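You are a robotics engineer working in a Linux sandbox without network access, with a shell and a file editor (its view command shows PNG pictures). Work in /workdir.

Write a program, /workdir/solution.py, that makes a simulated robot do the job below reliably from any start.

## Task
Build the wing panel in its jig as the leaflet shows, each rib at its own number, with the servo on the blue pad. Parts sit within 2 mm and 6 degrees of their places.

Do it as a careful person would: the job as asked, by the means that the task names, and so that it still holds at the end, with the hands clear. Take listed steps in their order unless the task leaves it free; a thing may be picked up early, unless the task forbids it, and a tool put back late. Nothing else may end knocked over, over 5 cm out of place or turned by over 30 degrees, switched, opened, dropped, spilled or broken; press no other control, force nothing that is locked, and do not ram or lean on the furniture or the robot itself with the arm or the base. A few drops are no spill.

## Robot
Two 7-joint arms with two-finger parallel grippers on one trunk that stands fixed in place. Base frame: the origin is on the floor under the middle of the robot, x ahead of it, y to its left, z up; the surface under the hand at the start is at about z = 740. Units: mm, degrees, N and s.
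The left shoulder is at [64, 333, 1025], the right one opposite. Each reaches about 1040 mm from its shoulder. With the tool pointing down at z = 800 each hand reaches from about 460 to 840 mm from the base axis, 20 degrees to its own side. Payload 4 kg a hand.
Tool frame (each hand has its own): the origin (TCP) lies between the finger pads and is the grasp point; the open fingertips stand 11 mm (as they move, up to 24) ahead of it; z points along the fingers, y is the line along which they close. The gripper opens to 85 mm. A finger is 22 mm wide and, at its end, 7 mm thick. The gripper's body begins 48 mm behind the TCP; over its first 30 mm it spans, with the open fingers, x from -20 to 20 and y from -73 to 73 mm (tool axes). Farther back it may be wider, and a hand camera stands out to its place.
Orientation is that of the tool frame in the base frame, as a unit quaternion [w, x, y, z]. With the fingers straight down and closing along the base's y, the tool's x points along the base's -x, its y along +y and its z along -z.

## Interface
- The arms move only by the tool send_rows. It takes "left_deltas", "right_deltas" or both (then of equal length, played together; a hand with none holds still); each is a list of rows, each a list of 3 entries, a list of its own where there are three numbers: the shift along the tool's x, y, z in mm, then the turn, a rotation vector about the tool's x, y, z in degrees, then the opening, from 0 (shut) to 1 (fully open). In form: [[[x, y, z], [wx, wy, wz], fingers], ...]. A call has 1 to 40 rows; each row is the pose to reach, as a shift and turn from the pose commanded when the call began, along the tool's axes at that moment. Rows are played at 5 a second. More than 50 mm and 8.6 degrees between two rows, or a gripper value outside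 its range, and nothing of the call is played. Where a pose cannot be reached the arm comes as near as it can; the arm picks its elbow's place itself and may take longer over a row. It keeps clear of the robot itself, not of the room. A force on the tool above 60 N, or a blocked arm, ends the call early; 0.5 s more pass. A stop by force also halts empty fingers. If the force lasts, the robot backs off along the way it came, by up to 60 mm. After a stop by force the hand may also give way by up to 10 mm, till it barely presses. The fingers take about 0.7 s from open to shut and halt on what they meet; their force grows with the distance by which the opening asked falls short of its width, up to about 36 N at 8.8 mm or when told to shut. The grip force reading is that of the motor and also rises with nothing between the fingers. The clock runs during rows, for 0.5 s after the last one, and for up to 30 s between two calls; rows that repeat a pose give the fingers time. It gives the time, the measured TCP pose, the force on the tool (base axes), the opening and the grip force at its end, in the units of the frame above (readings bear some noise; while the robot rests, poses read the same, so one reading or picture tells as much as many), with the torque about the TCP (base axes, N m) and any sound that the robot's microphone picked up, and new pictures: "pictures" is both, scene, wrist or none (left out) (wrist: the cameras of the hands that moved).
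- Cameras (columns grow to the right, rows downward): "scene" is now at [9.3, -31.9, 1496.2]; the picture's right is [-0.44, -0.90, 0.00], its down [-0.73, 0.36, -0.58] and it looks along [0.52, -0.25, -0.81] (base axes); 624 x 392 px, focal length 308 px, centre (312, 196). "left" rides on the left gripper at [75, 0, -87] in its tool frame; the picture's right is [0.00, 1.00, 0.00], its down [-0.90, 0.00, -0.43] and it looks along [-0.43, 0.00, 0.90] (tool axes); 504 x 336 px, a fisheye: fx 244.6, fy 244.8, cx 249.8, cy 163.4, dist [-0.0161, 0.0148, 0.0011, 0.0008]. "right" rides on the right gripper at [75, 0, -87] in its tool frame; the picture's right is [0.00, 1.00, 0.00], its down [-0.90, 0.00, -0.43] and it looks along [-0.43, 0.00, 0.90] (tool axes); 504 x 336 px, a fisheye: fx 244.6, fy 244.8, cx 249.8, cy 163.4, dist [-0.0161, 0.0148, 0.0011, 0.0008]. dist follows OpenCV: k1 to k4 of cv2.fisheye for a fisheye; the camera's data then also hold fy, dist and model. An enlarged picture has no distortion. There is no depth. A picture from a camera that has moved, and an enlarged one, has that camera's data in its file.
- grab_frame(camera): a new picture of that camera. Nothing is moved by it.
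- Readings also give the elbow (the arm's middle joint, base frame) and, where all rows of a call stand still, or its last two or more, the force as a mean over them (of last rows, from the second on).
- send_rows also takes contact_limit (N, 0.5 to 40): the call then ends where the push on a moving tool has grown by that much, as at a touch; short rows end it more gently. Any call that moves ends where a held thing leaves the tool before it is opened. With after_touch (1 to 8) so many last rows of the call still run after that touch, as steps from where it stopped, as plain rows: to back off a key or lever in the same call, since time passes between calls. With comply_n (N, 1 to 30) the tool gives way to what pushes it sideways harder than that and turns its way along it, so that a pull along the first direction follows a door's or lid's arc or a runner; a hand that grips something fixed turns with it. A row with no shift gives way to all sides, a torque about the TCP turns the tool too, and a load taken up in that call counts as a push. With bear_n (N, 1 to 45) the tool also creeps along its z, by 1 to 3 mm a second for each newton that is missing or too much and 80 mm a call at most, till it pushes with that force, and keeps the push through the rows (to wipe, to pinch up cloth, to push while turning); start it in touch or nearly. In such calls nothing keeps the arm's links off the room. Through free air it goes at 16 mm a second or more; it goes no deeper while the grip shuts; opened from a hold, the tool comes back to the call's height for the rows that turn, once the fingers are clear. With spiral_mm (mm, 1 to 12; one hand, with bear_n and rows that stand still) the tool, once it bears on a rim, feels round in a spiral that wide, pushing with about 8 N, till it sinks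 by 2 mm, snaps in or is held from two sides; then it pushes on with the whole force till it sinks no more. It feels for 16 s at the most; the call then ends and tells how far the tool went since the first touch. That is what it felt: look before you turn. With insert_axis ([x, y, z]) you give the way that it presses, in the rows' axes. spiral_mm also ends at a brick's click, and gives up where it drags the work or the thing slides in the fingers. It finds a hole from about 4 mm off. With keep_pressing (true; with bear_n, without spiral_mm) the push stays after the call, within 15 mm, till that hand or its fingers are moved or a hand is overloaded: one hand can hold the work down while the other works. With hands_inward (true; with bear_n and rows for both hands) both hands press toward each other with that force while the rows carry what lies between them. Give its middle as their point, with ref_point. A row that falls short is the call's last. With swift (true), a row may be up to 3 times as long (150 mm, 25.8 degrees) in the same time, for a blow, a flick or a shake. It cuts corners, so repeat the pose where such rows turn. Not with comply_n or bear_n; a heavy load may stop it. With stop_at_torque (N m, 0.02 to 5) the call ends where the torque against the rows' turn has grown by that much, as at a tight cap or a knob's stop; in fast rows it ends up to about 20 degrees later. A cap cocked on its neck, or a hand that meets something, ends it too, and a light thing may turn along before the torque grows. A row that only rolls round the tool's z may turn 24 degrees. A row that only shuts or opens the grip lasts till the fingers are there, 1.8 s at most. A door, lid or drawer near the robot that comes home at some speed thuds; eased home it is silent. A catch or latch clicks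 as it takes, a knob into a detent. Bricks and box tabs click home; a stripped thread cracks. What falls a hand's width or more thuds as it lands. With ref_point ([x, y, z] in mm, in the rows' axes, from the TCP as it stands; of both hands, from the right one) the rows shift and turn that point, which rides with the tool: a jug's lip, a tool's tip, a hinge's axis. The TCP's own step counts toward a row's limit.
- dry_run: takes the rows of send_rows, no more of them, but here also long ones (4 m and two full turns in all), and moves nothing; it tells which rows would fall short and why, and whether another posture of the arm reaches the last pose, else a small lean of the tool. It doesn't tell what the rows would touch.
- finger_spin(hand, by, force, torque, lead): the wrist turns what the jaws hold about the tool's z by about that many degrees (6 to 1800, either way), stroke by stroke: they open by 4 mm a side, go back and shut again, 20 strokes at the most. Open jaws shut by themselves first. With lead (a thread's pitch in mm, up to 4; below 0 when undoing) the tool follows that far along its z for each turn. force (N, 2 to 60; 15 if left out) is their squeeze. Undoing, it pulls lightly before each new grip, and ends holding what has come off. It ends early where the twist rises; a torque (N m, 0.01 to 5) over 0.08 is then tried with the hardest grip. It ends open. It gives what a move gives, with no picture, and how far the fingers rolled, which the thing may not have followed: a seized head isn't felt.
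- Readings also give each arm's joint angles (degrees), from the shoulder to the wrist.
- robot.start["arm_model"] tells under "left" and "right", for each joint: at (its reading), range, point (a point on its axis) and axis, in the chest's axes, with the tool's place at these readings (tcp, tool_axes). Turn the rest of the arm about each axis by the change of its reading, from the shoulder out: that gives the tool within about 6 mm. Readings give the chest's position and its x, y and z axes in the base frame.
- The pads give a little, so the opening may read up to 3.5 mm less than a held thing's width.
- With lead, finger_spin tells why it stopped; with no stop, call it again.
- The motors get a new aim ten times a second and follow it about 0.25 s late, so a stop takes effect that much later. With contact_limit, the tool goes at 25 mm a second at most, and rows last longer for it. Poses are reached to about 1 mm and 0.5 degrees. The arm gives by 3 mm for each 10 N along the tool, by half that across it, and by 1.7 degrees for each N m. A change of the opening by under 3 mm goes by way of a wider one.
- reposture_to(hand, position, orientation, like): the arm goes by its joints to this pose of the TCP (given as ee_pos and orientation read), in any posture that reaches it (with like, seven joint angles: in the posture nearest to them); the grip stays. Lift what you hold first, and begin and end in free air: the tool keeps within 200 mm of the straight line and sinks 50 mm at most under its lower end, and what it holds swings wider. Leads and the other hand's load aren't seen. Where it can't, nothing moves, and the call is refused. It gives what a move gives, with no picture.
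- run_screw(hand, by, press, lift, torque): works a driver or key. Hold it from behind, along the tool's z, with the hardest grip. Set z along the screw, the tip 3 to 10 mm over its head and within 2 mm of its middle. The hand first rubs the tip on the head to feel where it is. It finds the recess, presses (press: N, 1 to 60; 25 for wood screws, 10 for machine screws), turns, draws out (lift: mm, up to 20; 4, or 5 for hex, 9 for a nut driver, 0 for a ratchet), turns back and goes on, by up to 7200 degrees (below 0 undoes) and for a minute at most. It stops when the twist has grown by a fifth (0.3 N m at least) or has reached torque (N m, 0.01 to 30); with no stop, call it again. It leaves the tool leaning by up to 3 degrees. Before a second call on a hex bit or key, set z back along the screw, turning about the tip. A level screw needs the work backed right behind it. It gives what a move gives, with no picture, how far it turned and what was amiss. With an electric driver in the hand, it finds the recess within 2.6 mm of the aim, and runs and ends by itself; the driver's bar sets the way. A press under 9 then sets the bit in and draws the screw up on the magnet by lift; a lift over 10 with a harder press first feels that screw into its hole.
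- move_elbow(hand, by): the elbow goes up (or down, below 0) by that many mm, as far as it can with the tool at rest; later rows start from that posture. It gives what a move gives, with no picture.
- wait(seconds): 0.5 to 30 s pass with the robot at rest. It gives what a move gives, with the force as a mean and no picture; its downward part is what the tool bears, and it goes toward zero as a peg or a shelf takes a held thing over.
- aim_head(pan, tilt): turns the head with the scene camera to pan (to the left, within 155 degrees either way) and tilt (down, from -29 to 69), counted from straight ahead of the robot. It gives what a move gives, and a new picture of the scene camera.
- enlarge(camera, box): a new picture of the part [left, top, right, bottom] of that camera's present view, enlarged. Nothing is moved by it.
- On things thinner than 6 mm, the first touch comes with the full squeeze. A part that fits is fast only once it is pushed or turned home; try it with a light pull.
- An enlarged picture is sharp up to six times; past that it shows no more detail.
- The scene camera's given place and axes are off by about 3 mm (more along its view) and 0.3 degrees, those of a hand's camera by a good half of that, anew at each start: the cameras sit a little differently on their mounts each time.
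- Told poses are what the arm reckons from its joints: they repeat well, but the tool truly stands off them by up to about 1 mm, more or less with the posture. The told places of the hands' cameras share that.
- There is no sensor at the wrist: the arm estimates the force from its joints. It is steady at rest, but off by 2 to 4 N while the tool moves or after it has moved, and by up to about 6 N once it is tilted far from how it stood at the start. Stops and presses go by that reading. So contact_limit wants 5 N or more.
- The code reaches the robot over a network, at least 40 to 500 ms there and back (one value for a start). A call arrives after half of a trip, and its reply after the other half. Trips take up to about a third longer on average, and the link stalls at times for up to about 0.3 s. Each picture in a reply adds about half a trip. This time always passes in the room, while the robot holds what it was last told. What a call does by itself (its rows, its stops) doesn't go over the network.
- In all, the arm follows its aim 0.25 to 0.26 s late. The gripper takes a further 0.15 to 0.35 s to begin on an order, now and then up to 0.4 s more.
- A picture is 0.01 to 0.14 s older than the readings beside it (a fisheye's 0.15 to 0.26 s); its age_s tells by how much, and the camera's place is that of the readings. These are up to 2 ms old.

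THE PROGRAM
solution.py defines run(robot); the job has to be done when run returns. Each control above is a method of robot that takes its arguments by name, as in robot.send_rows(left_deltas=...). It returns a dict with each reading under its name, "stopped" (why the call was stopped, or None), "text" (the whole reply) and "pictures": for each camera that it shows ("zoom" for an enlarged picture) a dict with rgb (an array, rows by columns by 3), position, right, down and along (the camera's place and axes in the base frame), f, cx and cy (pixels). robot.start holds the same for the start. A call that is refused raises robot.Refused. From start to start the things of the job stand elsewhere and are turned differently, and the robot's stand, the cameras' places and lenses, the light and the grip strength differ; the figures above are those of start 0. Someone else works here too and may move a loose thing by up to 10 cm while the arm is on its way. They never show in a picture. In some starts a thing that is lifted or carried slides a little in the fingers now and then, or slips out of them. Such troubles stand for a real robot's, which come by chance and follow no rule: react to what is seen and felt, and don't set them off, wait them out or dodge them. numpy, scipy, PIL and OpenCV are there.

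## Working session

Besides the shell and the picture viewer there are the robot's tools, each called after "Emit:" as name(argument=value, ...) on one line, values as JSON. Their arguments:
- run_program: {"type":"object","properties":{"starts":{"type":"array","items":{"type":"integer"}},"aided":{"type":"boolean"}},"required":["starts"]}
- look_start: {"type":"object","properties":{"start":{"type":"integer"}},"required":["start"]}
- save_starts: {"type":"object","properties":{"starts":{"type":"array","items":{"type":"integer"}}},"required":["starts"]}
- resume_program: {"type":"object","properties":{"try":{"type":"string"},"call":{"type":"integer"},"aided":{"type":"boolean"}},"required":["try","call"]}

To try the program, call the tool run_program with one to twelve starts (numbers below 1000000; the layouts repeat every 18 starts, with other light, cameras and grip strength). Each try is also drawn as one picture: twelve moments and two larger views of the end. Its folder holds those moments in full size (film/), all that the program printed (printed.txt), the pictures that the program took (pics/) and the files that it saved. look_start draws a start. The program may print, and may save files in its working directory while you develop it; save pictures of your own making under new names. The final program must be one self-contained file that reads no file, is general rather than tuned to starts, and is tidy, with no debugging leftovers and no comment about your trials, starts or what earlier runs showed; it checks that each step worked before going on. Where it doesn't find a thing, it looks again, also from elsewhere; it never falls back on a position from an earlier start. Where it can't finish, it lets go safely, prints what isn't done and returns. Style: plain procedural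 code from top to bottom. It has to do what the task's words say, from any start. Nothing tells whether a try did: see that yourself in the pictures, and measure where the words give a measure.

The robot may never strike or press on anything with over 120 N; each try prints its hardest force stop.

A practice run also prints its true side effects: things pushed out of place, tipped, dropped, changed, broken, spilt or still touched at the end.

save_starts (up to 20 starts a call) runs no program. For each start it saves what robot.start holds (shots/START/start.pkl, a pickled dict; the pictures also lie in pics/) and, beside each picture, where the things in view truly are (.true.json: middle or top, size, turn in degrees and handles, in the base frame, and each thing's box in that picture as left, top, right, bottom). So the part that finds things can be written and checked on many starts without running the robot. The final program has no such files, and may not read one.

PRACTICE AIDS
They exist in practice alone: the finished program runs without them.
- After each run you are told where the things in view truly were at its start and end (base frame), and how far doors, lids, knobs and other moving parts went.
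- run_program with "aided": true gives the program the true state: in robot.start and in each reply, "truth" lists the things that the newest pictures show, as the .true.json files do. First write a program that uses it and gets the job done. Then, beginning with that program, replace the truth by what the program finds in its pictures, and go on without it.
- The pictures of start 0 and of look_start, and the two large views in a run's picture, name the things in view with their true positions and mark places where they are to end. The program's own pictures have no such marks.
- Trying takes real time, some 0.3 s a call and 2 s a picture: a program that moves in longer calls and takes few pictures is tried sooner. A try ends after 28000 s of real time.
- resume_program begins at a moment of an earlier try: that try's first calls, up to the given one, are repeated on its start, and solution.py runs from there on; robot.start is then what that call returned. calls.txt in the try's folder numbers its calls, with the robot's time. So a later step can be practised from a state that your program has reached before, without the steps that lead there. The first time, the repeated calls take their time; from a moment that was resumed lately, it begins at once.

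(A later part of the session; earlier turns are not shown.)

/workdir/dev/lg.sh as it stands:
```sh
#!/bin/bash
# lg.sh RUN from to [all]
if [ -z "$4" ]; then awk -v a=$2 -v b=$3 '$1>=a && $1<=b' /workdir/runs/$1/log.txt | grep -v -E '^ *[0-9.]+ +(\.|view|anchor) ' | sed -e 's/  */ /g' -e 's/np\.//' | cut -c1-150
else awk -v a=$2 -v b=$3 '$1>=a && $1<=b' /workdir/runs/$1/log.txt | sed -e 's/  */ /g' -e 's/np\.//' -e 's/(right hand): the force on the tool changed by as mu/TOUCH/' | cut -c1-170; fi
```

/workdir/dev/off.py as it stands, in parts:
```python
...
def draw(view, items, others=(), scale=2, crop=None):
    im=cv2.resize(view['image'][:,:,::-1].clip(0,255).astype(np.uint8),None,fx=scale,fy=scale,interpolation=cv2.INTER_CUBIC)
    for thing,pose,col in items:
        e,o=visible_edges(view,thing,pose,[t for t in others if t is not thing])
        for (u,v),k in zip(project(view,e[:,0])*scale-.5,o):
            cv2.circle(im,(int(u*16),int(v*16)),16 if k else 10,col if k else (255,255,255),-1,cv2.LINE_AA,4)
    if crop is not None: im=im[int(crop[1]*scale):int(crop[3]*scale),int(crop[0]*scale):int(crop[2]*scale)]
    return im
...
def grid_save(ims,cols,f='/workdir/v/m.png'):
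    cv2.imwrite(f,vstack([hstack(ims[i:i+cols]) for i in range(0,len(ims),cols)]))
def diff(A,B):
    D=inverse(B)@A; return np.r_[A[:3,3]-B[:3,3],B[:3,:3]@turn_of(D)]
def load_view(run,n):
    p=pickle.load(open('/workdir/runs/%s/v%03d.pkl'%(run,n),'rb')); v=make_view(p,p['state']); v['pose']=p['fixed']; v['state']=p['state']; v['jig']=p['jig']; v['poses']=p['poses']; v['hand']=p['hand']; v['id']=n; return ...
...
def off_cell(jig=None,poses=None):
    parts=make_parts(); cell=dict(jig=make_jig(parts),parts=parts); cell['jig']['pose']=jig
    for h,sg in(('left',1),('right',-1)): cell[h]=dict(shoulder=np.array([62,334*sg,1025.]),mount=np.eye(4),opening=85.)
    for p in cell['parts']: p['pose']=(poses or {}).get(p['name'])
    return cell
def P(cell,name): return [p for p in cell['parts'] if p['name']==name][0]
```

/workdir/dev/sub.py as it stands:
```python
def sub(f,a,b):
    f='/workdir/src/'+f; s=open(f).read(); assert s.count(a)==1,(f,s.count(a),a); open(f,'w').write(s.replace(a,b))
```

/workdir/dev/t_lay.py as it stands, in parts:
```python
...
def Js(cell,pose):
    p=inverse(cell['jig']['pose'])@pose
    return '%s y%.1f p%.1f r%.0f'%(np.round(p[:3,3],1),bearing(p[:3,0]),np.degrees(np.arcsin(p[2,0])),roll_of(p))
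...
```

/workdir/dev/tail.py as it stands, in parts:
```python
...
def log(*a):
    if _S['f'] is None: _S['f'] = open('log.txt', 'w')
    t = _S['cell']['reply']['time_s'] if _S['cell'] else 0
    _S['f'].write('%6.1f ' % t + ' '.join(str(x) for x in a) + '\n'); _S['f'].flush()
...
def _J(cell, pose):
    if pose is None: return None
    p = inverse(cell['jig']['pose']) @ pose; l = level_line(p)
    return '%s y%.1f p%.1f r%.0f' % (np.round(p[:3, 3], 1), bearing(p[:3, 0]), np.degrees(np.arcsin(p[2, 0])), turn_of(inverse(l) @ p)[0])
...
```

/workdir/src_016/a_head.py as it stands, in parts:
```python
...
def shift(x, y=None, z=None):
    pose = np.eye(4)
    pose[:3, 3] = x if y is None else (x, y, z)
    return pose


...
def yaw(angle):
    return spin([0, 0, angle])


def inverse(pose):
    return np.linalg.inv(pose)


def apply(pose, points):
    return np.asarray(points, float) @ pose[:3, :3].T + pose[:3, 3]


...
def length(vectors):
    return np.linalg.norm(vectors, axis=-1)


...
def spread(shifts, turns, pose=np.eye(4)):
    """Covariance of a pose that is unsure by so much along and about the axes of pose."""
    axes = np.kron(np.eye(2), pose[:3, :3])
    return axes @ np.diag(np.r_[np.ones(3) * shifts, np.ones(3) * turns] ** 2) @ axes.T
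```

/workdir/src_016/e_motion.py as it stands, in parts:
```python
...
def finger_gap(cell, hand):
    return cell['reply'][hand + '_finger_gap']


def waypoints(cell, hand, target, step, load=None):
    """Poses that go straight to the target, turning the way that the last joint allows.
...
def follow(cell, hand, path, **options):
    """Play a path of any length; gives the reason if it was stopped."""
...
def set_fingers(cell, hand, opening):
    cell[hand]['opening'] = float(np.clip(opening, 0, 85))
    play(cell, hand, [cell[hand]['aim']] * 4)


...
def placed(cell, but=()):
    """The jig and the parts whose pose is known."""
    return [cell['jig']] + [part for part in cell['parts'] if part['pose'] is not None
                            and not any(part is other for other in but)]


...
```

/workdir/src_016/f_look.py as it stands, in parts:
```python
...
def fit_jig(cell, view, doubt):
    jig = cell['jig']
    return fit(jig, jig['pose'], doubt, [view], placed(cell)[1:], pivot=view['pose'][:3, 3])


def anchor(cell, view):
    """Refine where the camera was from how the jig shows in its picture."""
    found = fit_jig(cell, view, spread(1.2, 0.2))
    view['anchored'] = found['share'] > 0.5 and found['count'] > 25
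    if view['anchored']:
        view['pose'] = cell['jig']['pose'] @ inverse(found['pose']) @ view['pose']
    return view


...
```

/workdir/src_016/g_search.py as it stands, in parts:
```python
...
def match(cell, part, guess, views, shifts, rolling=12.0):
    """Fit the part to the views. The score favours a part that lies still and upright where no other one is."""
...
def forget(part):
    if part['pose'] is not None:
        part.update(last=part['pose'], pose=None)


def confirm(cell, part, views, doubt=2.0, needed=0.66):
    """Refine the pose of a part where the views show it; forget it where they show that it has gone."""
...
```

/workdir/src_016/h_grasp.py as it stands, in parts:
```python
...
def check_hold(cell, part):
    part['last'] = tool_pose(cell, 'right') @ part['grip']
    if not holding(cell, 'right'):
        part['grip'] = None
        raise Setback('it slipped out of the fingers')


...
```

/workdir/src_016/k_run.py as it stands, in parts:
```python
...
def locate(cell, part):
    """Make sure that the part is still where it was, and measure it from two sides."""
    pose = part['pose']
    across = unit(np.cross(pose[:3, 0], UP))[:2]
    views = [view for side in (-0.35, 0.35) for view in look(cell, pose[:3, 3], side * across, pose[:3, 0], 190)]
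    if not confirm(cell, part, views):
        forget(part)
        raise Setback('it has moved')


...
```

```bash
cd /workdir; for r in runs/017_*; do echo -n "$r "; grep "confirm servo" $r/log.txt | tail -1; done; grep -n SETBACK runs/017_start54/log.txt; dev/lg.sh 017_start54 960 1420 | grep -v -E "confirm (rib|dark|red|lead|trail|servo)|ends" | head -90
```

```text
runs/017_start54 1468.1   confirm servo True 0.77/0.50 133 [27. 19. 19.] y89.3 p-0.3 r0 S
runs/017_start55 1242.6   confirm servo True 0.84/0.63 136 [27.1 18.8 18.9] y90.3 p-0.2 r1 S
runs/017_start56 1022.1   confirm servo True 0.81/0.61 167 [26.8 20.  18.7] y89.1 p0.5 r0 S
runs/017_start57  995.0   confirm servo True 0.84/0.77 173 [26.4 19.3 18.6] y89.7 p0.0 r0 S
runs/017_start58 1166.8   confirm servo True 0.78/0.66 169 [26.8 18.9 18.7] y90.1 p-0.6 r1 S
runs/017_start59 1092.6   confirm servo True 0.86/0.67 139 [26.4 20.1 19. ] y-90.2 p-1.0 r0 S
runs/017_start60 1294.6   confirm servo True 0.82/0.78 155 [26.9 19.8 18.7] y90.0 p0.8 r0 S
runs/017_start61 1010.6   confirm servo True 0.83/0.61 146 [26.8 19.1 18.9] y90.4 p0.1 r-0 S
runs/017_start62 1246.2   confirm servo True 0.85/0.59 151 [26.9 19.4 18.8] y-89.7 p-0.9 r-0 S
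runs/017_start63 1000.4   confirm servo True 0.83/0.64 129 [27.  18.3 18.8] y90.0 p-0.6 r-0 S
runs/017_start64 1008.8   confirm servo True 0.80/0.71 162 [26.7 19.3 18.8] y89.4 p0.7 r0 S
runs/017_start65 1204.9   confirm servo True 0.82/0.50 143 [26.8 18.5 19. ] y89.8 p0.5 r-0 S
829:1025.6 SETBACK in check_hold it slipped out of the fingers
906:1119.1 SETBACK in take the fingers missed it
982:1216.6 SETBACK in take the fingers missed it
1059:1317.0 SETBACK in take the fingers missed it
 974.9 held 0.73 46 err [ 1.24 2.26 19.21 0.14 0.03 -0.22] tip [16.8 -0.3 -2.7] chg 2.4
 978.4 held 0.76 43 err [ 1.13 0.38 9.67 0.13 -0.09 -0.22] tip [16.8 -0.5 -3.4] chg 0.7
 981.2 held 0.73 43 err [ 1.16 0.26 8.62 0.07 -0.19 -0.26] tip [16.8 -0.3 -3.1] chg 0.5
 984.6 held 0.75 41 err [-0.53 0.02 0.19 0.05 -0.21 0.4 ] tip [16.9 -0.3 -2.5] chg 1.2
 984.6 LOWER front stringer True
 989.6 confirm front stringer True 0.77/0.41 310 [-22.2 -0.1 26. ] y90.1 p-0.0 r-3 S
 989.6 SEAT front stringer True [ 0.56 -0.12 0.01 -0.06 -3.33 0.11] True
 989.6 ===== rear stringer
1005.6 confirm rear stringer True 0.87/1.00 348 [ 20. -422.4 -4. ] y0.0 p0.0 r-0 
1005.6 grasp rear stringer ('cost 1.1 open 16.0 w 4.0', False, array([-19. , -0. , -3.1]), 'h-0 s0')
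1025.6 SETBACK in check_hold it slipped out of the fingers
1025.6 INSPECT
1046.1 confirm carbon spar True 0.63/0.68 616 [ 0.6 0.3 28.8] y90.1 p0.1 r4 S
1046.1 confirm front stringer True 0.80/1.00 602 [-22.2 -0.1 26.9] y90.0 p0.1 r2 S
1046.1 INSPECTED unseated ['rear stringer'] lost ['rear stringer']
1046.1 jig now [ 519.11 -280.05 766.81] [-0.01 -0.03 -0.21]
1046.1 SEARCH rear stringer [ 21.9 -169.6 45.7] y53.7 p-0.1 r-0
1084.5 identify [ 12.7 -306.4 0.8] y-154.8 p-0.0 r20 -> rear stringer 0.75 0.80/0.84 [ 19.5 -303.2 0.5] y-154.8 p0.2 r-1
1084.5 SEARCHED rear stringer True [ 19.5 -303.2 0.5] y-154.8 p0.2 r-1
1084.5 ===== rear stringer
1101.8 confirm rear stringer True 0.88/0.99 360 [ 19.9 -304.2 3.1] y-154.8 p-0.1 r-5 
1101.8 grasp rear stringer ('cost 1.3 open 16.3 w 4.0', False, array([19. , -0. , -3.2]), 'h25 s0')
1119.1 SETBACK in take the fingers missed it
1119.1 INSPECT
1139.3 confirm carbon spar True 0.63/0.67 616 [ 0.6 0.3 28.8] y90.1 p0.1 r4 S
1139.3 confirm front stringer True 0.80/1.00 606 [-22.2 -0.1 26.8] y90.0 p0.0 r3 S
1139.3 INSPECTED unseated ['rear stringer'] lost ['rear stringer']
1139.3 jig now [ 519.11 -280.05 766.81] [-0.01 -0.03 -0.21]
1139.3 SEARCH rear stringer [ 19.9 -304.2 3.1] y-154.8 p-0.1 r-5
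1179.7 identify [ 21.1 -302.5 0.6] y25.1 p-0.2 r7 -> rear stringer 0.72 0.78/0.93 [ 19.9 -303.1 1.6] y24.9 p-0.1 r52
1179.7 SEARCHED rear stringer True [ 19.9 -303.1 1.6] y24.9 p-0.1 r52
1179.7 ===== rear stringer
1197.2 confirm rear stringer True 0.81/0.97 360 [ 20.4 -304.3 4. ] y25.2 p0.1 r54 
1197.2 grasp rear stringer ('cost 2.8 open 17.6 w 4.0', False, array([19. , -3.9, -0. ]), 'h-155 s0')
1216.6 SETBACK in take the fingers missed it
1216.6 INSPECT
1240.3 confirm carbon spar True 0.63/0.66 615 [ 0.6 0.3 28.7] y90.1 p0.1 r5 S
1240.3 confirm front stringer True 0.80/1.00 605 [-22.2 -0.1 26.8] y90.0 p0.1 r2 S
1240.3 INSPECTED unseated ['rear stringer'] lost ['rear stringer']
1240.3 jig now [ 519.11 -280.05 766.81] [-0.01 -0.03 -0.21]
1240.3 SEARCH rear stringer [ 20.4 -304.3 4. ] y25.2 p0.1 r54
1280.9 identify [ 20.5 -302.9 0.4] y25.1 p-0.2 r7 -> rear stringer 0.78 0.83/0.94 [ 19.8 -303. 1.9] y25.0 p-0.2 r59
1280.9 SEARCHED rear stringer True [ 19.8 -303. 1.9] y25.0 p-0.2 r59
1280.9 ===== rear stringer
1297.8 confirm rear stringer True 0.79/0.97 360 [ 20.5 -304.5 4. ] y25.2 p0.1 r60 
1297.8 grasp rear stringer ('cost 3.1 open 16.9 w 4.0', False, array([-19. , -3.5, 0. ]), 'h25 s15')
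1317.0 SETBACK in take the fingers missed it
1317.0 INSPECT
1337.1 confirm carbon spar True 0.64/0.61 616 [ 0.6 0.3 28.7] y90.1 p0.1 r6 S
1337.1 confirm front stringer True 0.80/1.00 604 [-22.2 -0.1 26.8] y90.0 p0.1 r3 S
1337.1 INSPECTED unseated ['rear stringer'] lost ['rear stringer']
1337.1 jig now [ 519.11 -280.05 766.81] [-0.01 -0.03 -0.21]
1337.1 SEARCH rear stringer [ 20.5 -304.5 4. ] y25.2 p0.1 r60
1374.5 identify [ 22.1 -304.8 -6.3] y-155.4 p2.9 r-4 -> rear stringer 0.81 0.86/0.85 [ 20.8 -305. -4.6] y-155.4 p2.9 r36
1374.5 SEARCHED rear stringer True [ 20.8 -305. -4.6] y-155.4 p2.9 r36
1374.5 ===== rear stringer
1393.0 confirm rear stringer True 0.82/0.98 355 [ 21.5 -306.3 -3.1] y-155.2 p2.5 r33 
1393.0 grasp rear stringer ('cost 3.1 open 17.5 w 4.0', False, array([19. , -0. , -3.8]), 'h25 s12')
1416.1 held 0.63 59 err [-1.78 1.2 15.25 -0.43 0.7 0.12] tip [20.4 0.5 -2.8] chg 2.5
1419.4 held 0.73 59 err [ 0.05 -0.33 5.95 -0.45 -0.62 -0.05] tip [20.5 0.8 -0.3] chg 4.2
```

View /workdir/runs/017_start54/film.png

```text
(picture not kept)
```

```bash
cd /workdir && grep JIG runs/017_*/log.txt | grep -v FIND | cut -c6-; for r in runs/017_*; do echo -n "$r "; grep " held " $r/log.txt | tail -12 | awk '{printf "%s ", $4}'; echo; done; dev/lg.sh 017_start54 1046 1120 all | grep -v "ends" | tail -42; dev/lg.sh 017_start54 970 980 all
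```

```text
017_start54/log.txt:  42.9 JIG [ 519.11 -280.05  766.81] [-0.01 -0.03 -0.21] mount [0.22 1.05 3.83]
017_start55/log.txt:  38.7 JIG [ 519.38 -330.42  766.  ] [-0.01 -0.   -0.13] mount [ 0.36 -0.38  2.17]
017_start56/log.txt:  39.1 JIG [ 518.28 -330.32  765.66] [-0.04  0.08  0.06] mount [-0.01 -0.2   1.85]
017_start57/log.txt:  39.9 JIG [ 520.28 -380.2   766.78] [-0.06 -0.01  0.01] mount [ 0.44 -1.12 -0.39]
017_start58/log.txt:  41.0 JIG [ 470.19 -280.45  766.66] [-0.08  0.03  0.35] mount [ 1.5   1.81 -2.73]
017_start59/log.txt:  40.9 JIG [ 569.51 -380.06  767.1 ] [-0.01 -0.01 -0.1 ] mount [-0.77 -0.34 -0.19]
017_start60/log.txt:  42.2 JIG [ 619.21 -281.02  766.58] [-0.04  0.02  0.07] mount [-1.2   0.04  0.43]
017_start61/log.txt:  38.5 JIG [ 569.87 -329.83  767.84] [ 0.02 -0.1   0.  ] mount [ 1.1  -0.57 -0.57]
017_start62/log.txt:  44.5 JIG [ 619.39 -330.86  766.7 ] [-0.04 -0.02  0.16] mount [-0.31  1.33  2.85]
017_start63/log.txt:  38.4 JIG [ 519.85 -279.71  767.09] [-0.01 -0.02  0.15] mount [ 2.54  0.77 -6.24]
017_start64/log.txt:  39.3 JIG [ 519.93 -279.67  767.02] [ 0.03 -0.04  0.  ] mount [0.74 0.01 0.15]
017_start65/log.txt:  39.1 JIG [ 420.06 -279.85  767.08] [-0.    0.05  0.1 ] mount [0.48 1.07 0.41]
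runs/017_start54 46 43 43 41 16 59 59 55 55 56 55 50 
runs/017_start55 51 50 45 47 45 43 41 60 56 55 57 48 
runs/017_start56 11 54 50 45 45 45 45 41 61 57 57 50 
runs/017_start57 12 52 50 49 49 45 46 43 39 59 55 49 
runs/017_start58 57 58 51 57 57 56 57 57 52 57 57 50 
runs/017_start59 54 12 53 49 44 45 43 44 43 57 57 50 
runs/017_start60 45 45 41 60 57 57 59 55 57 57 57 50 
runs/017_start61 49 47 49 49 45 45 44 45 41 59 57 49 
runs/017_start62 51 50 51 44 45 45 41 62 57 54 57 51 
runs/017_start63 54 12 52 50 50 45 45 43 40 59 57 50 
runs/017_start64 56 13 52 50 45 45 45 45 41 59 57 50 
runs/017_start65 45 44 44 39 47 45 45 41 41 45 45 28 
1046.1 SEARCH rear stringer [ 21.9 -169.6 45.7] y53.7 p-0.1 r-0
1054.2 . r 22 [ 8.2 -105. 139. ] h-75 s6 res [ 0.4 -0.5 0.2 0.2 -0. 0.1] F [-1.2, 0.1, -0.1] gap 85.2 
1058.0 . r 15 [ -3.7 -176.7 139.1] h-165 s10 res [-0.1 -0. 0.5 -0.2 0. -0.1] F [-1.0, -1.1, -0.3] gap 85.2 
1058.0 view 272 right 
1061.8 . r 13 [ 22. -196.3 139. ] h-90 s10 res [ 0.2 0.3 -0.2 0.1 0. -0.1] F [0.2, 1.2, -2.0] gap 85.2 
1061.8 view 273 right 
1066.0 . r 15 [ 22.2 -169.7 141.4] h0 s0 res [-0.1 -0.2 0.2 -0.1 -0.1 0. ] F [0.4, -1.9, 1.5] gap 85.2 
1066.0 view 274 right 
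1070.2 . r 15 [ 21.8 -143.1 139.1] h90 s10 res [ 0.4 0. -0. 0. -0.1 0.1] F [-1.3, -2.3, 0.9] gap 85.2 
1070.2 view 275 right 
1070.2 confirm rib 6 True 0.74/0.93 209 [ 28.3 -37.8 20.3] y-0.6 p0.1 r2 S
1070.2 confirm rib 7 True 0.68/0.95 293 [ 25.3 -75.9 20.7] y0.1 p0.2 r2 S
1070.2 confirm rib 8 True 0.68/0.95 282 [ 22.3 -113.7 20.5] y0.2 p0.2 r1 S
1070.2 confirm rib 9 True 0.67/0.93 282 [ 19.5 -151.5 20.4] y0.3 p-0.2 r1 S
1075.9 . r 6 [ 63.4 -261. 103.4] h90 s20 res [-0.4 -0.5 -0.5 0. 0.1 -0.1] F [-0.6, -1.4, 1.4] gap 85.2 
1075.9 view 276 right 
1075.9 view 277 right zoom
1081.9 . r 22 [ -16.2 -332.4 103.3] h-51 s11 res [ 0.2 -0.2 0.3 0. 0.2 0.1] F [-1.3, -0.5, -0.9] gap 85.2 
1084.5 . r 9 [ -37.8 -351.8 103.3] h-90 s20 res [-0.2 -0.1 -0.1 0.1 -0.1 -0.1] F [-1.3, 0.8, -0.8] gap 85.2 
1084.5 view 278 right 
1084.5 view 279 right zoom
1084.5 identify [ 12.7 -306.4 0.8] y-154.8 p-0.0 r20 -> rear stringer 0.75 0.80/0.84 [ 19.5 -303.2 0.5] y-154.8 p0.2 r-1
1084.5 SEARCHED rear stringer True [ 19.5 -303.2 0.5] y-154.8 p0.2 r-1
1084.5 ===== rear stringer
1096.3 . r 14 [ -17.8 -239.1 95. ] h-60 s40 res [-0.2 0.5 -0.3 -0.1 0.1 0.1] F [0.2, -3.9, 1.0] gap 85.2 
1097.7 . r 3 [ -17.8 -239.1 61.3] h-60 s40 res [-0.1 -0.2 -0.7 -0.1 0.1 0.1] F [1.2, -1.7, 0.2] gap 85.2 
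1097.7 view 280 right 
1099.5 . r 3 [ -17.8 -239.2 95. ] h-60 s40 res [-0.1 -0.1 0.2 -0. 0.2 0.1] F [-0.3, -0.9, 0.0] gap 85.2 
1101.8 . r 8 [ 10.6 -287.8 94.7] h-60 s0 res [-0.4 -0.2 -0.1 -0.1 -0.5 -0.2] F [-1.2, -0.3, 0.5] gap 85.2 
1101.8 view 281 right 
1101.8 confirm rear stringer True 0.88/0.99 360 [ 19.9 -304.2 3.1] y-154.8 p-0.1 r-5 
1101.8 grasp rear stringer ('cost 1.3 open 16.3 w 4.0', False, array([19. , -0. , -3.2]), 'h25 s0')
1106.4 . r 13 [ 2.6 -312.4 94.9] h25 s0 res [ 0.2 -0.2 0.4 0. 0.2 -0.2] F [0.5, 0.8, 0.9] gap 15.9 
1107.8 . r 3 [ 2.6 -312.4 68.8] h25 s0 res [ 0.1 -0. 0. -0.2 0. 0.3] F [0.7, -0.5, 0.8] gap 15.9 
1107.8 view 282 right 
1109.8 . r 4 [ 3. -313.1 47.8] h25 s0 res [ 0.1 0.3 0.1 -0.2 0. 0.3] F [-0.4, -1.8, -0.3] gap 15.9 
1113.2 . r 13 [ 3.1 -313.1 23.8] h25 s0 res [ 0.1 0.2 0.1 -0.2 0. -0.2] F [-0.8, -2.3, 1.1] gap 15.9 
1115.2 . r 4 [ 3.1 -313.1 23.8] h25 s0 res [ 0.2 -0.1 0.7 -0.1 0. -0.1] F [0.1, -2.1, 1.6] gap 0.0 
1117.1 . r 4 [ 3.1 -313.1 24. ] h25 s0 res [ 0.5 0. -0.4 -0.1 0. -0.1] F [-1.0, -2.6, -0.8] gap 15.9 
1119.1 . r 6 [ 3.2 -313.1 68.9] h25 s0 res [ 0.4 -0.3 0.1 -0.1 0. -0.1] F [-1.2, -0.7, -1.3] gap 15.9 
1119.1 SETBACK in take the fingers missed it
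1119.1 INSPECT
 971.0 . r 15 [-22.8 19. 66.1] h90 s0 res [ 1.6 0.6 0.4 0.1 0.1 -0.1] F [0.5, 0.4, -0.9] gap 4.0 
 974.9 . l 16 [-150. 251.6 96.6] h-90 s50 res [ 1.7 -0.5 -0.5 -0.2 0.1 0.1] F [-2.4, 2.0, -0.7] gap 85.2 
 974.9 view 248 left 
 974.9 view 249 right 
 974.9 view 250 left zoom
 974.9 view 251 left zoom
 974.9 ends 2.22
 974.9 held 0.73 46 err [ 1.24 2.26 19.21 0.14 0.03 -0.22] tip [16.8 -0.3 -2.7] chg 2.4
 978.4 . r 4 [-22.5 16.8 55.8] h90 s0 res [ 1.4 0.3 0.5 0.1 0. -0.2] F [-1.7, -3.0, 0.2] gap 4.0 
 978.4 view 252 right 
 978.4 view 253 left zoom
 978.4 view 254 left zoom
 978.4 ends 0.01
 978.4 held 0.76 43 err [ 1.13 0.38 9.67 0.13 -0.09 -0.22] tip [16.8 -0.5 -3.4] chg 0.7
```

```bash
cd /workdir && cat > /tmp/t.py <<'E'
import sys; __name__='x'
exec(open('/workdir/dev/t_lay.py').read())
run='017_start54'
ims=[]
for ids in ((280,281),(276,277,278,279)):
    vs=[load_view(run,n) for n in ids]; cell=off_cell(vs[0]['jig'],vs[0]['poses']); p=P(cell,'rear stringer')
    g=cell['jig']['pose']@shift(19.5,-303.2,0.5)@yaw(-154.8)
    r=match(cell,p,g,vs,(2,2,2),3.0); print('raw',Js(cell,r['pose']),r['share'])
    for v in vs:
        b=v['pose'].copy(); f=fit_jig(cell,v,spread(1.2,0.2))
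        if v['dist'] is not None: anchor(cell,v)
        m=v['pose']@inverse(b)
        print(v['id'],'%.2f %d'%(f['share'],f['count']),diff(v['pose'],b),'at part',apply(m,g[:3,3])-g[:3,3])
    r=match(cell,p,g,[v for v in vs if v['dist'] is not None],(2,2,2),3.0); print('anch',Js(cell,r['pose']),r['share'])
    ims+=[draw(v,[(p,r['pose'],(0,0,255)),(cell['jig'],cell['jig']['pose'],(255,0,0))],placed(cell),1.3) for v in vs if v['dist'] is not None]
grid_save(ims,2)
E
python3 /tmp/t.py
```

```text
raw [  20.3 -305.     1.1] y-154.9 p0.1 r-5 0.901133287634785
280 0.91 22 [ 0.  0.  0.  0. -0. -0.] at part [ 0.  0. -0.]
281 0.73 70 [-1.16  1.    0.2   0.01 -0.02  0.19] at part [-1.28  0.94  0.2 ]
anch [  20.  -304.2    3.1] y-154.8 p-0.1 r-5 0.8806829669878857
raw [  20.2 -304.7   -0.5] y-154.7 p0.1 r-4 0.7605291187938129
276 0.90 52 [-1.31  0.41  0.48  0.08  0.1  -0.01] at part [-1.6   0.64  0.34]
277 0.86 39 [ 0.  0.  0. -0. -0.  0.] at part [ 0.  0. -0.]
278 0.73 101 [-1.05  1.8   0.34  0.05  0.04 -0.09] at part [-0.93  1.82  0.41]
279 0.74 49 [ 0.  0.  0. -0. -0. -0.] at part [0. 0. 0.]
anch [  19.5 -303.2    0.4] y-154.7 p0.2 r-4 0.766497726490806
```

View /workdir/v/m.png

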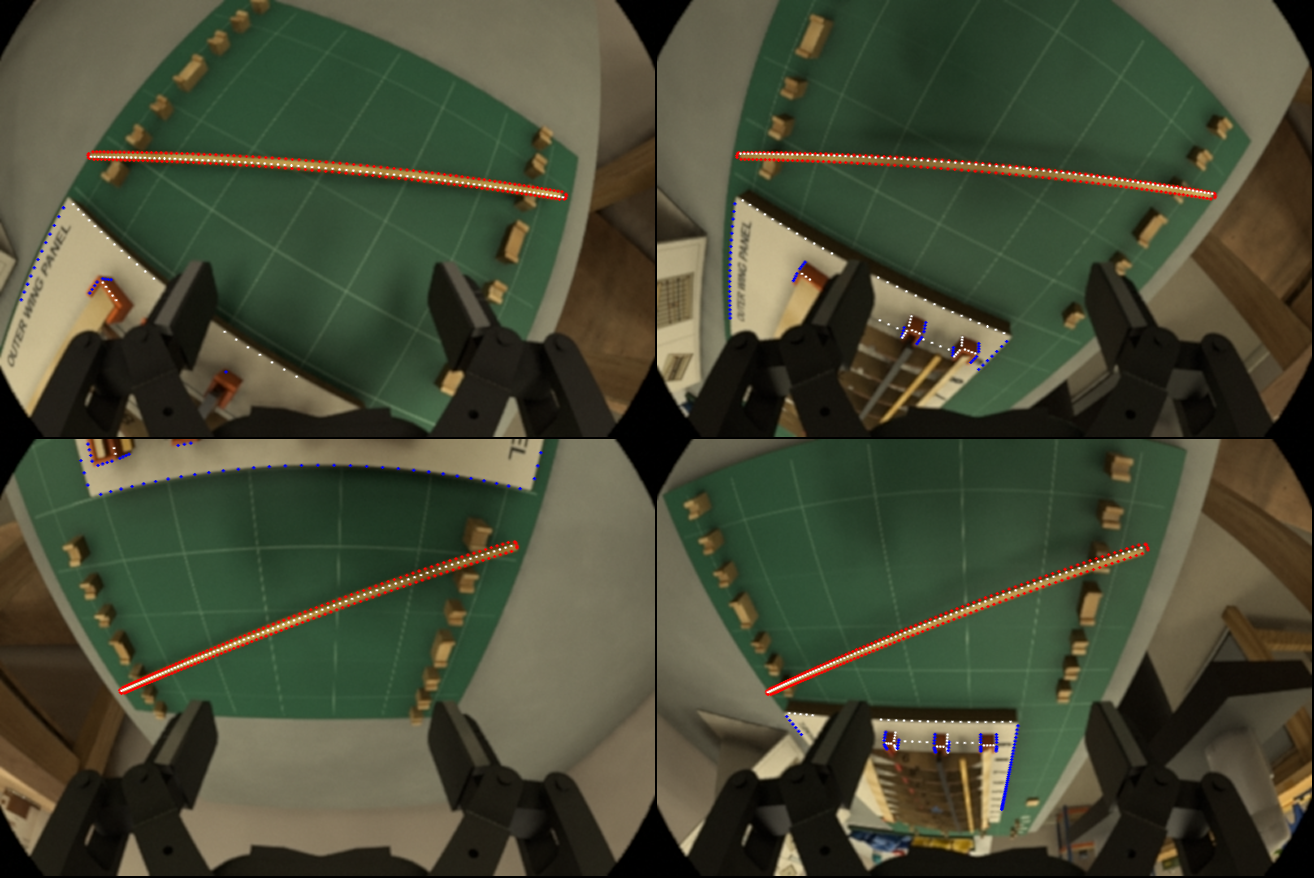

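```bash
cd /workdir && cat dev/tip.py; for r in runs/014_* runs/015_* runs/016_* runs/017_*; do awk -v r=$r '/=====/{p=$3" "$4} /slipped out/{t=$1; f=1} /SEARCH /&&f==1{s=$0; f=2} /SEARCHED/&&f==2{sub(/.*SEARCH /,"",s); e=$0; sub(/.*(True|False) /,"",e); print substr(r,6),t,s,"=>",e; f=0}' $r/log.txt; done | sed 's/  */ /g'
```

```text
# ---- development: tip parts over on purpose
import os
_PLAN = {'14': {'rib 1': (0, 220, 28, 0, -40), 'stop': 'rib 2'}}
_advance0 = advance
def advance(cell, part):
    key = os.getcwd().split('start')[-1]
    plan = _PLAN.get(key)
    if plan is None: return _advance0(cell, part)
    if part['name'] == plan['stop']: raise KeyboardInterrupt
    how = plan.pop(part['name'], None)
    if how is None: return _advance0(cell, part)
    log('INJECT', part['name'], how)
    park_left(cell); locate(cell, part); fetch(cell, part)
    if how == 'flip':
        part['grip'] = part['grip'] @ roll(180) @ yaw(180)
        turn_over(cell, part); put_aside(cell, part); forget(part); return
    x, y, z, hd, angle = how
    pose = cell['jig']['pose'] @ shift(x, y, z) @ yaw(hd) @ roll(angle)
    carry(cell, part, pose); haul(cell, part, pose, step=10)
    part['grip'] = None
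    let_go(cell, 'right', finger_gap(cell, 'right') + 14)
_run0 = run
def run(robot):
    print(os.getcwd())
    try: _run0(robot)
    except KeyboardInterrupt: print('test over')
014_start0 204.0 red comb => [ 22.4 -262.2 -13.1] y-8.2 p0.1 r-0
014_start1 1094.8 front stringer => [ 30.1 -319.6 1.8] y95.9 p0.3 r3
014_start2 500.9 rib 3 => [101. 264.3 0.4] y0.3 p-0.1 r0
014_start2 641.0 rib 4 => [101.6 344.5 1.5] y0.0 p0.0 r-0
014_start2 896.9 rib 8 => [-81.8 244. 0.9] y-0.1 p0.0 r0
015_start14 786.2 rib 8 [-81.7 244.4 54. ] y-0.1 p0.0 r0 => [-81.4 244.2 0.5] y-0.2 p-0.0 r-0
015_start25 974.0 rib 8 [-82.3 245.1 53.6] y-0.4 p0.0 r-0 => [-81.8 244.3 0.5] y-0.2 p0.0 r-0
015_start29 666.3 rib 7 [ 80.9 224.4 37.4] y0.1 p0.2 r0 => [ 79.1 223.7 -7.5] y0.3 p-0.0 r-0
015_start29 902.8 servo [25.8 18.7 49.2] y-90.1 p-0.1 r-0 => [27.3 19.2 19.2] y90.2 p0.7 r0
015_start3 504.1 trailing edge [ 32.3 -393.6 34.1] y162.8 p-0.3 r-0 => [ 24.2 -440. -4.6] y-13.0 p-5.3 r19
016_start43 773.3 rib 6 [-82.5 285.3 53.9] y0.0 p0.2 r-0 => [-83.1 283.9 0.5] y0.1 p0.0 r0
016_start43 1112.1 carbon spar [ 9.2 -140.4 44.8] y55.3 p0.0 r-0 => [ 13.2 -275.2 -1.5] y21.8 p0.6 r1
016_start47 414.2 rib 1 [101.6 305.3 46.1] y0.0 p-0.1 r0 => [101.6 304.4 0.5] y-0.1 p0.0 r0
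016_start47 827.2 rib 8 [-81.8 244.3 53.6] y-0.1 p0.1 r-0 => [-81.7 263.9 -16.5] y-1.5 p0.0 r90
016_start47 1087.8 servo [ 2.7 31.3 48.5] y-104.3 p-0.2 r-0 => [28.8 19.8 19.6] y88.9 p4.4 r-3
017_start54 1025.6 rear stringer [ 21.9 -169.6 45.7] y53.7 p-0.1 r-0 => [ 19.5 -303.2 0.5] y-154.8 p0.2 r-1
017_start55 434.0 trailing edge [ 80.7 -114.2 37.6] y52.6 p0.1 r0 => [ 42.1 -251.1 -10. ] y-160.5 p-0.1 r122
017_start60 704.7 rib 6 [-81.7 284.9 53.6] y0.2 p0.0 r0 => [-81.8 284.3 0.5] y0.2 p-0.0 r0
017_start65 223.6 dark comb [ 20. -263.4 35.5] y0.1 p-0.2 r-0 => [ 19.7 -262.2 0.5] y-179.9 p-0.0 r-0
```

```bash
cd /workdir && grep -n "anchored" src/*.py dev/*.py | cut -c1-140; python3 - <<'E'
import sys; sys.path.insert(0,'dev')
from sub import sub
sub('f_look.py','''    """Refine where the camera was from how the jig shows in its picture."""
    found = fit_jig(cell, view, spread(1.2, 0.2))
    view['anchored'] = found['share'] > 0.5 and found['count'] > 25
    if view['anchored']:
        view['pose'] = cell['jig']['pose'] @ inverse(found['pose']) @ view['pose']
    return view''','''    """The view with its camera's place refined from the jig, if enough of that shows."""
    found = fit_jig(cell, view, spread(1.2, 0.2))
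    if found['share'] > 0.5 and found['count'] > 25:
        return dict(view, pose=cell['jig']['pose'] @ inverse(found['pose']) @ view['pose'], plain=view)
    return view''')
sub('k_run.py','''    """Make sure that the part is still where it was, and measure it from two sides."""''','''    """Make sure that the part is still where it was, and measure it from two sides.
    Its height is only right if both views are anchored to the jig, or neither."""''')
sub('k_run.py','''    if not confirm(cell, part, views):
        forget(part)''','''    if not all('plain' in view for view in views):
        views = [view.get('plain', view) for view in views]
    if not confirm(cell, part, views):
        forget(part)''')
E
cat > dev/slip.py <<'E'
# ---- development: let parts slip on purpose
import os
_SL = dict(rng=None, left=None, n=0)
_RATE = dict(servo=0.8, rib=0.17, top=0.2, comb=0.15, edge=0.2)
_pick1 = pick
def pick(cell, part, grasp):
    _pick1(cell, part, grasp)
    if _SL['rng'] is None: _SL['rng'] = np.random.default_rng(int(os.getcwd().split('start')[-1].split('/')[0] or 0))
    rng = _SL['rng']; _SL['left'] = None
    if not part.get('injected') and cell['left']['opening'] > 0 and rng.random() < _RATE[part['kind']]:
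        part['injected'] = True; _SL['left'] = rng.uniform(60, 260)
_haul1 = haul
def haul(cell, part, pose, step=35.0):
    if _SL['left'] is not None:
        path = waypoints(cell, 'right', pose @ inverse(part['grip']), step, part['grip'][:3, 3])
        here = cell['right']['aim']
        for i, p in enumerate(path):
            _SL['left'] -= length((p @ part['grip'])[:3, 3] - (here @ part['grip'])[:3, 3]); here = p
            if _SL['left'] < 0:
                _SL['left'] = None
                follow(cell, 'right', path[:i + 1]); log('INJECT', part['name'], _J(cell, p @ part['grip']))
                set_fingers(cell, 'right', finger_gap(cell, 'right') + 7); set_fingers(cell, 'right', 0)
                check_hold(cell, part)
                break
    _haul1(cell, part, pose, step)
E
python3 dev/build.py tail slip
```

```text
src/f_look.py:41:    view['anchored'] = found['share'] > 0.5 and found['count'] > 25
src/f_look.py:42:    if view['anchored']:
1868 lines
```

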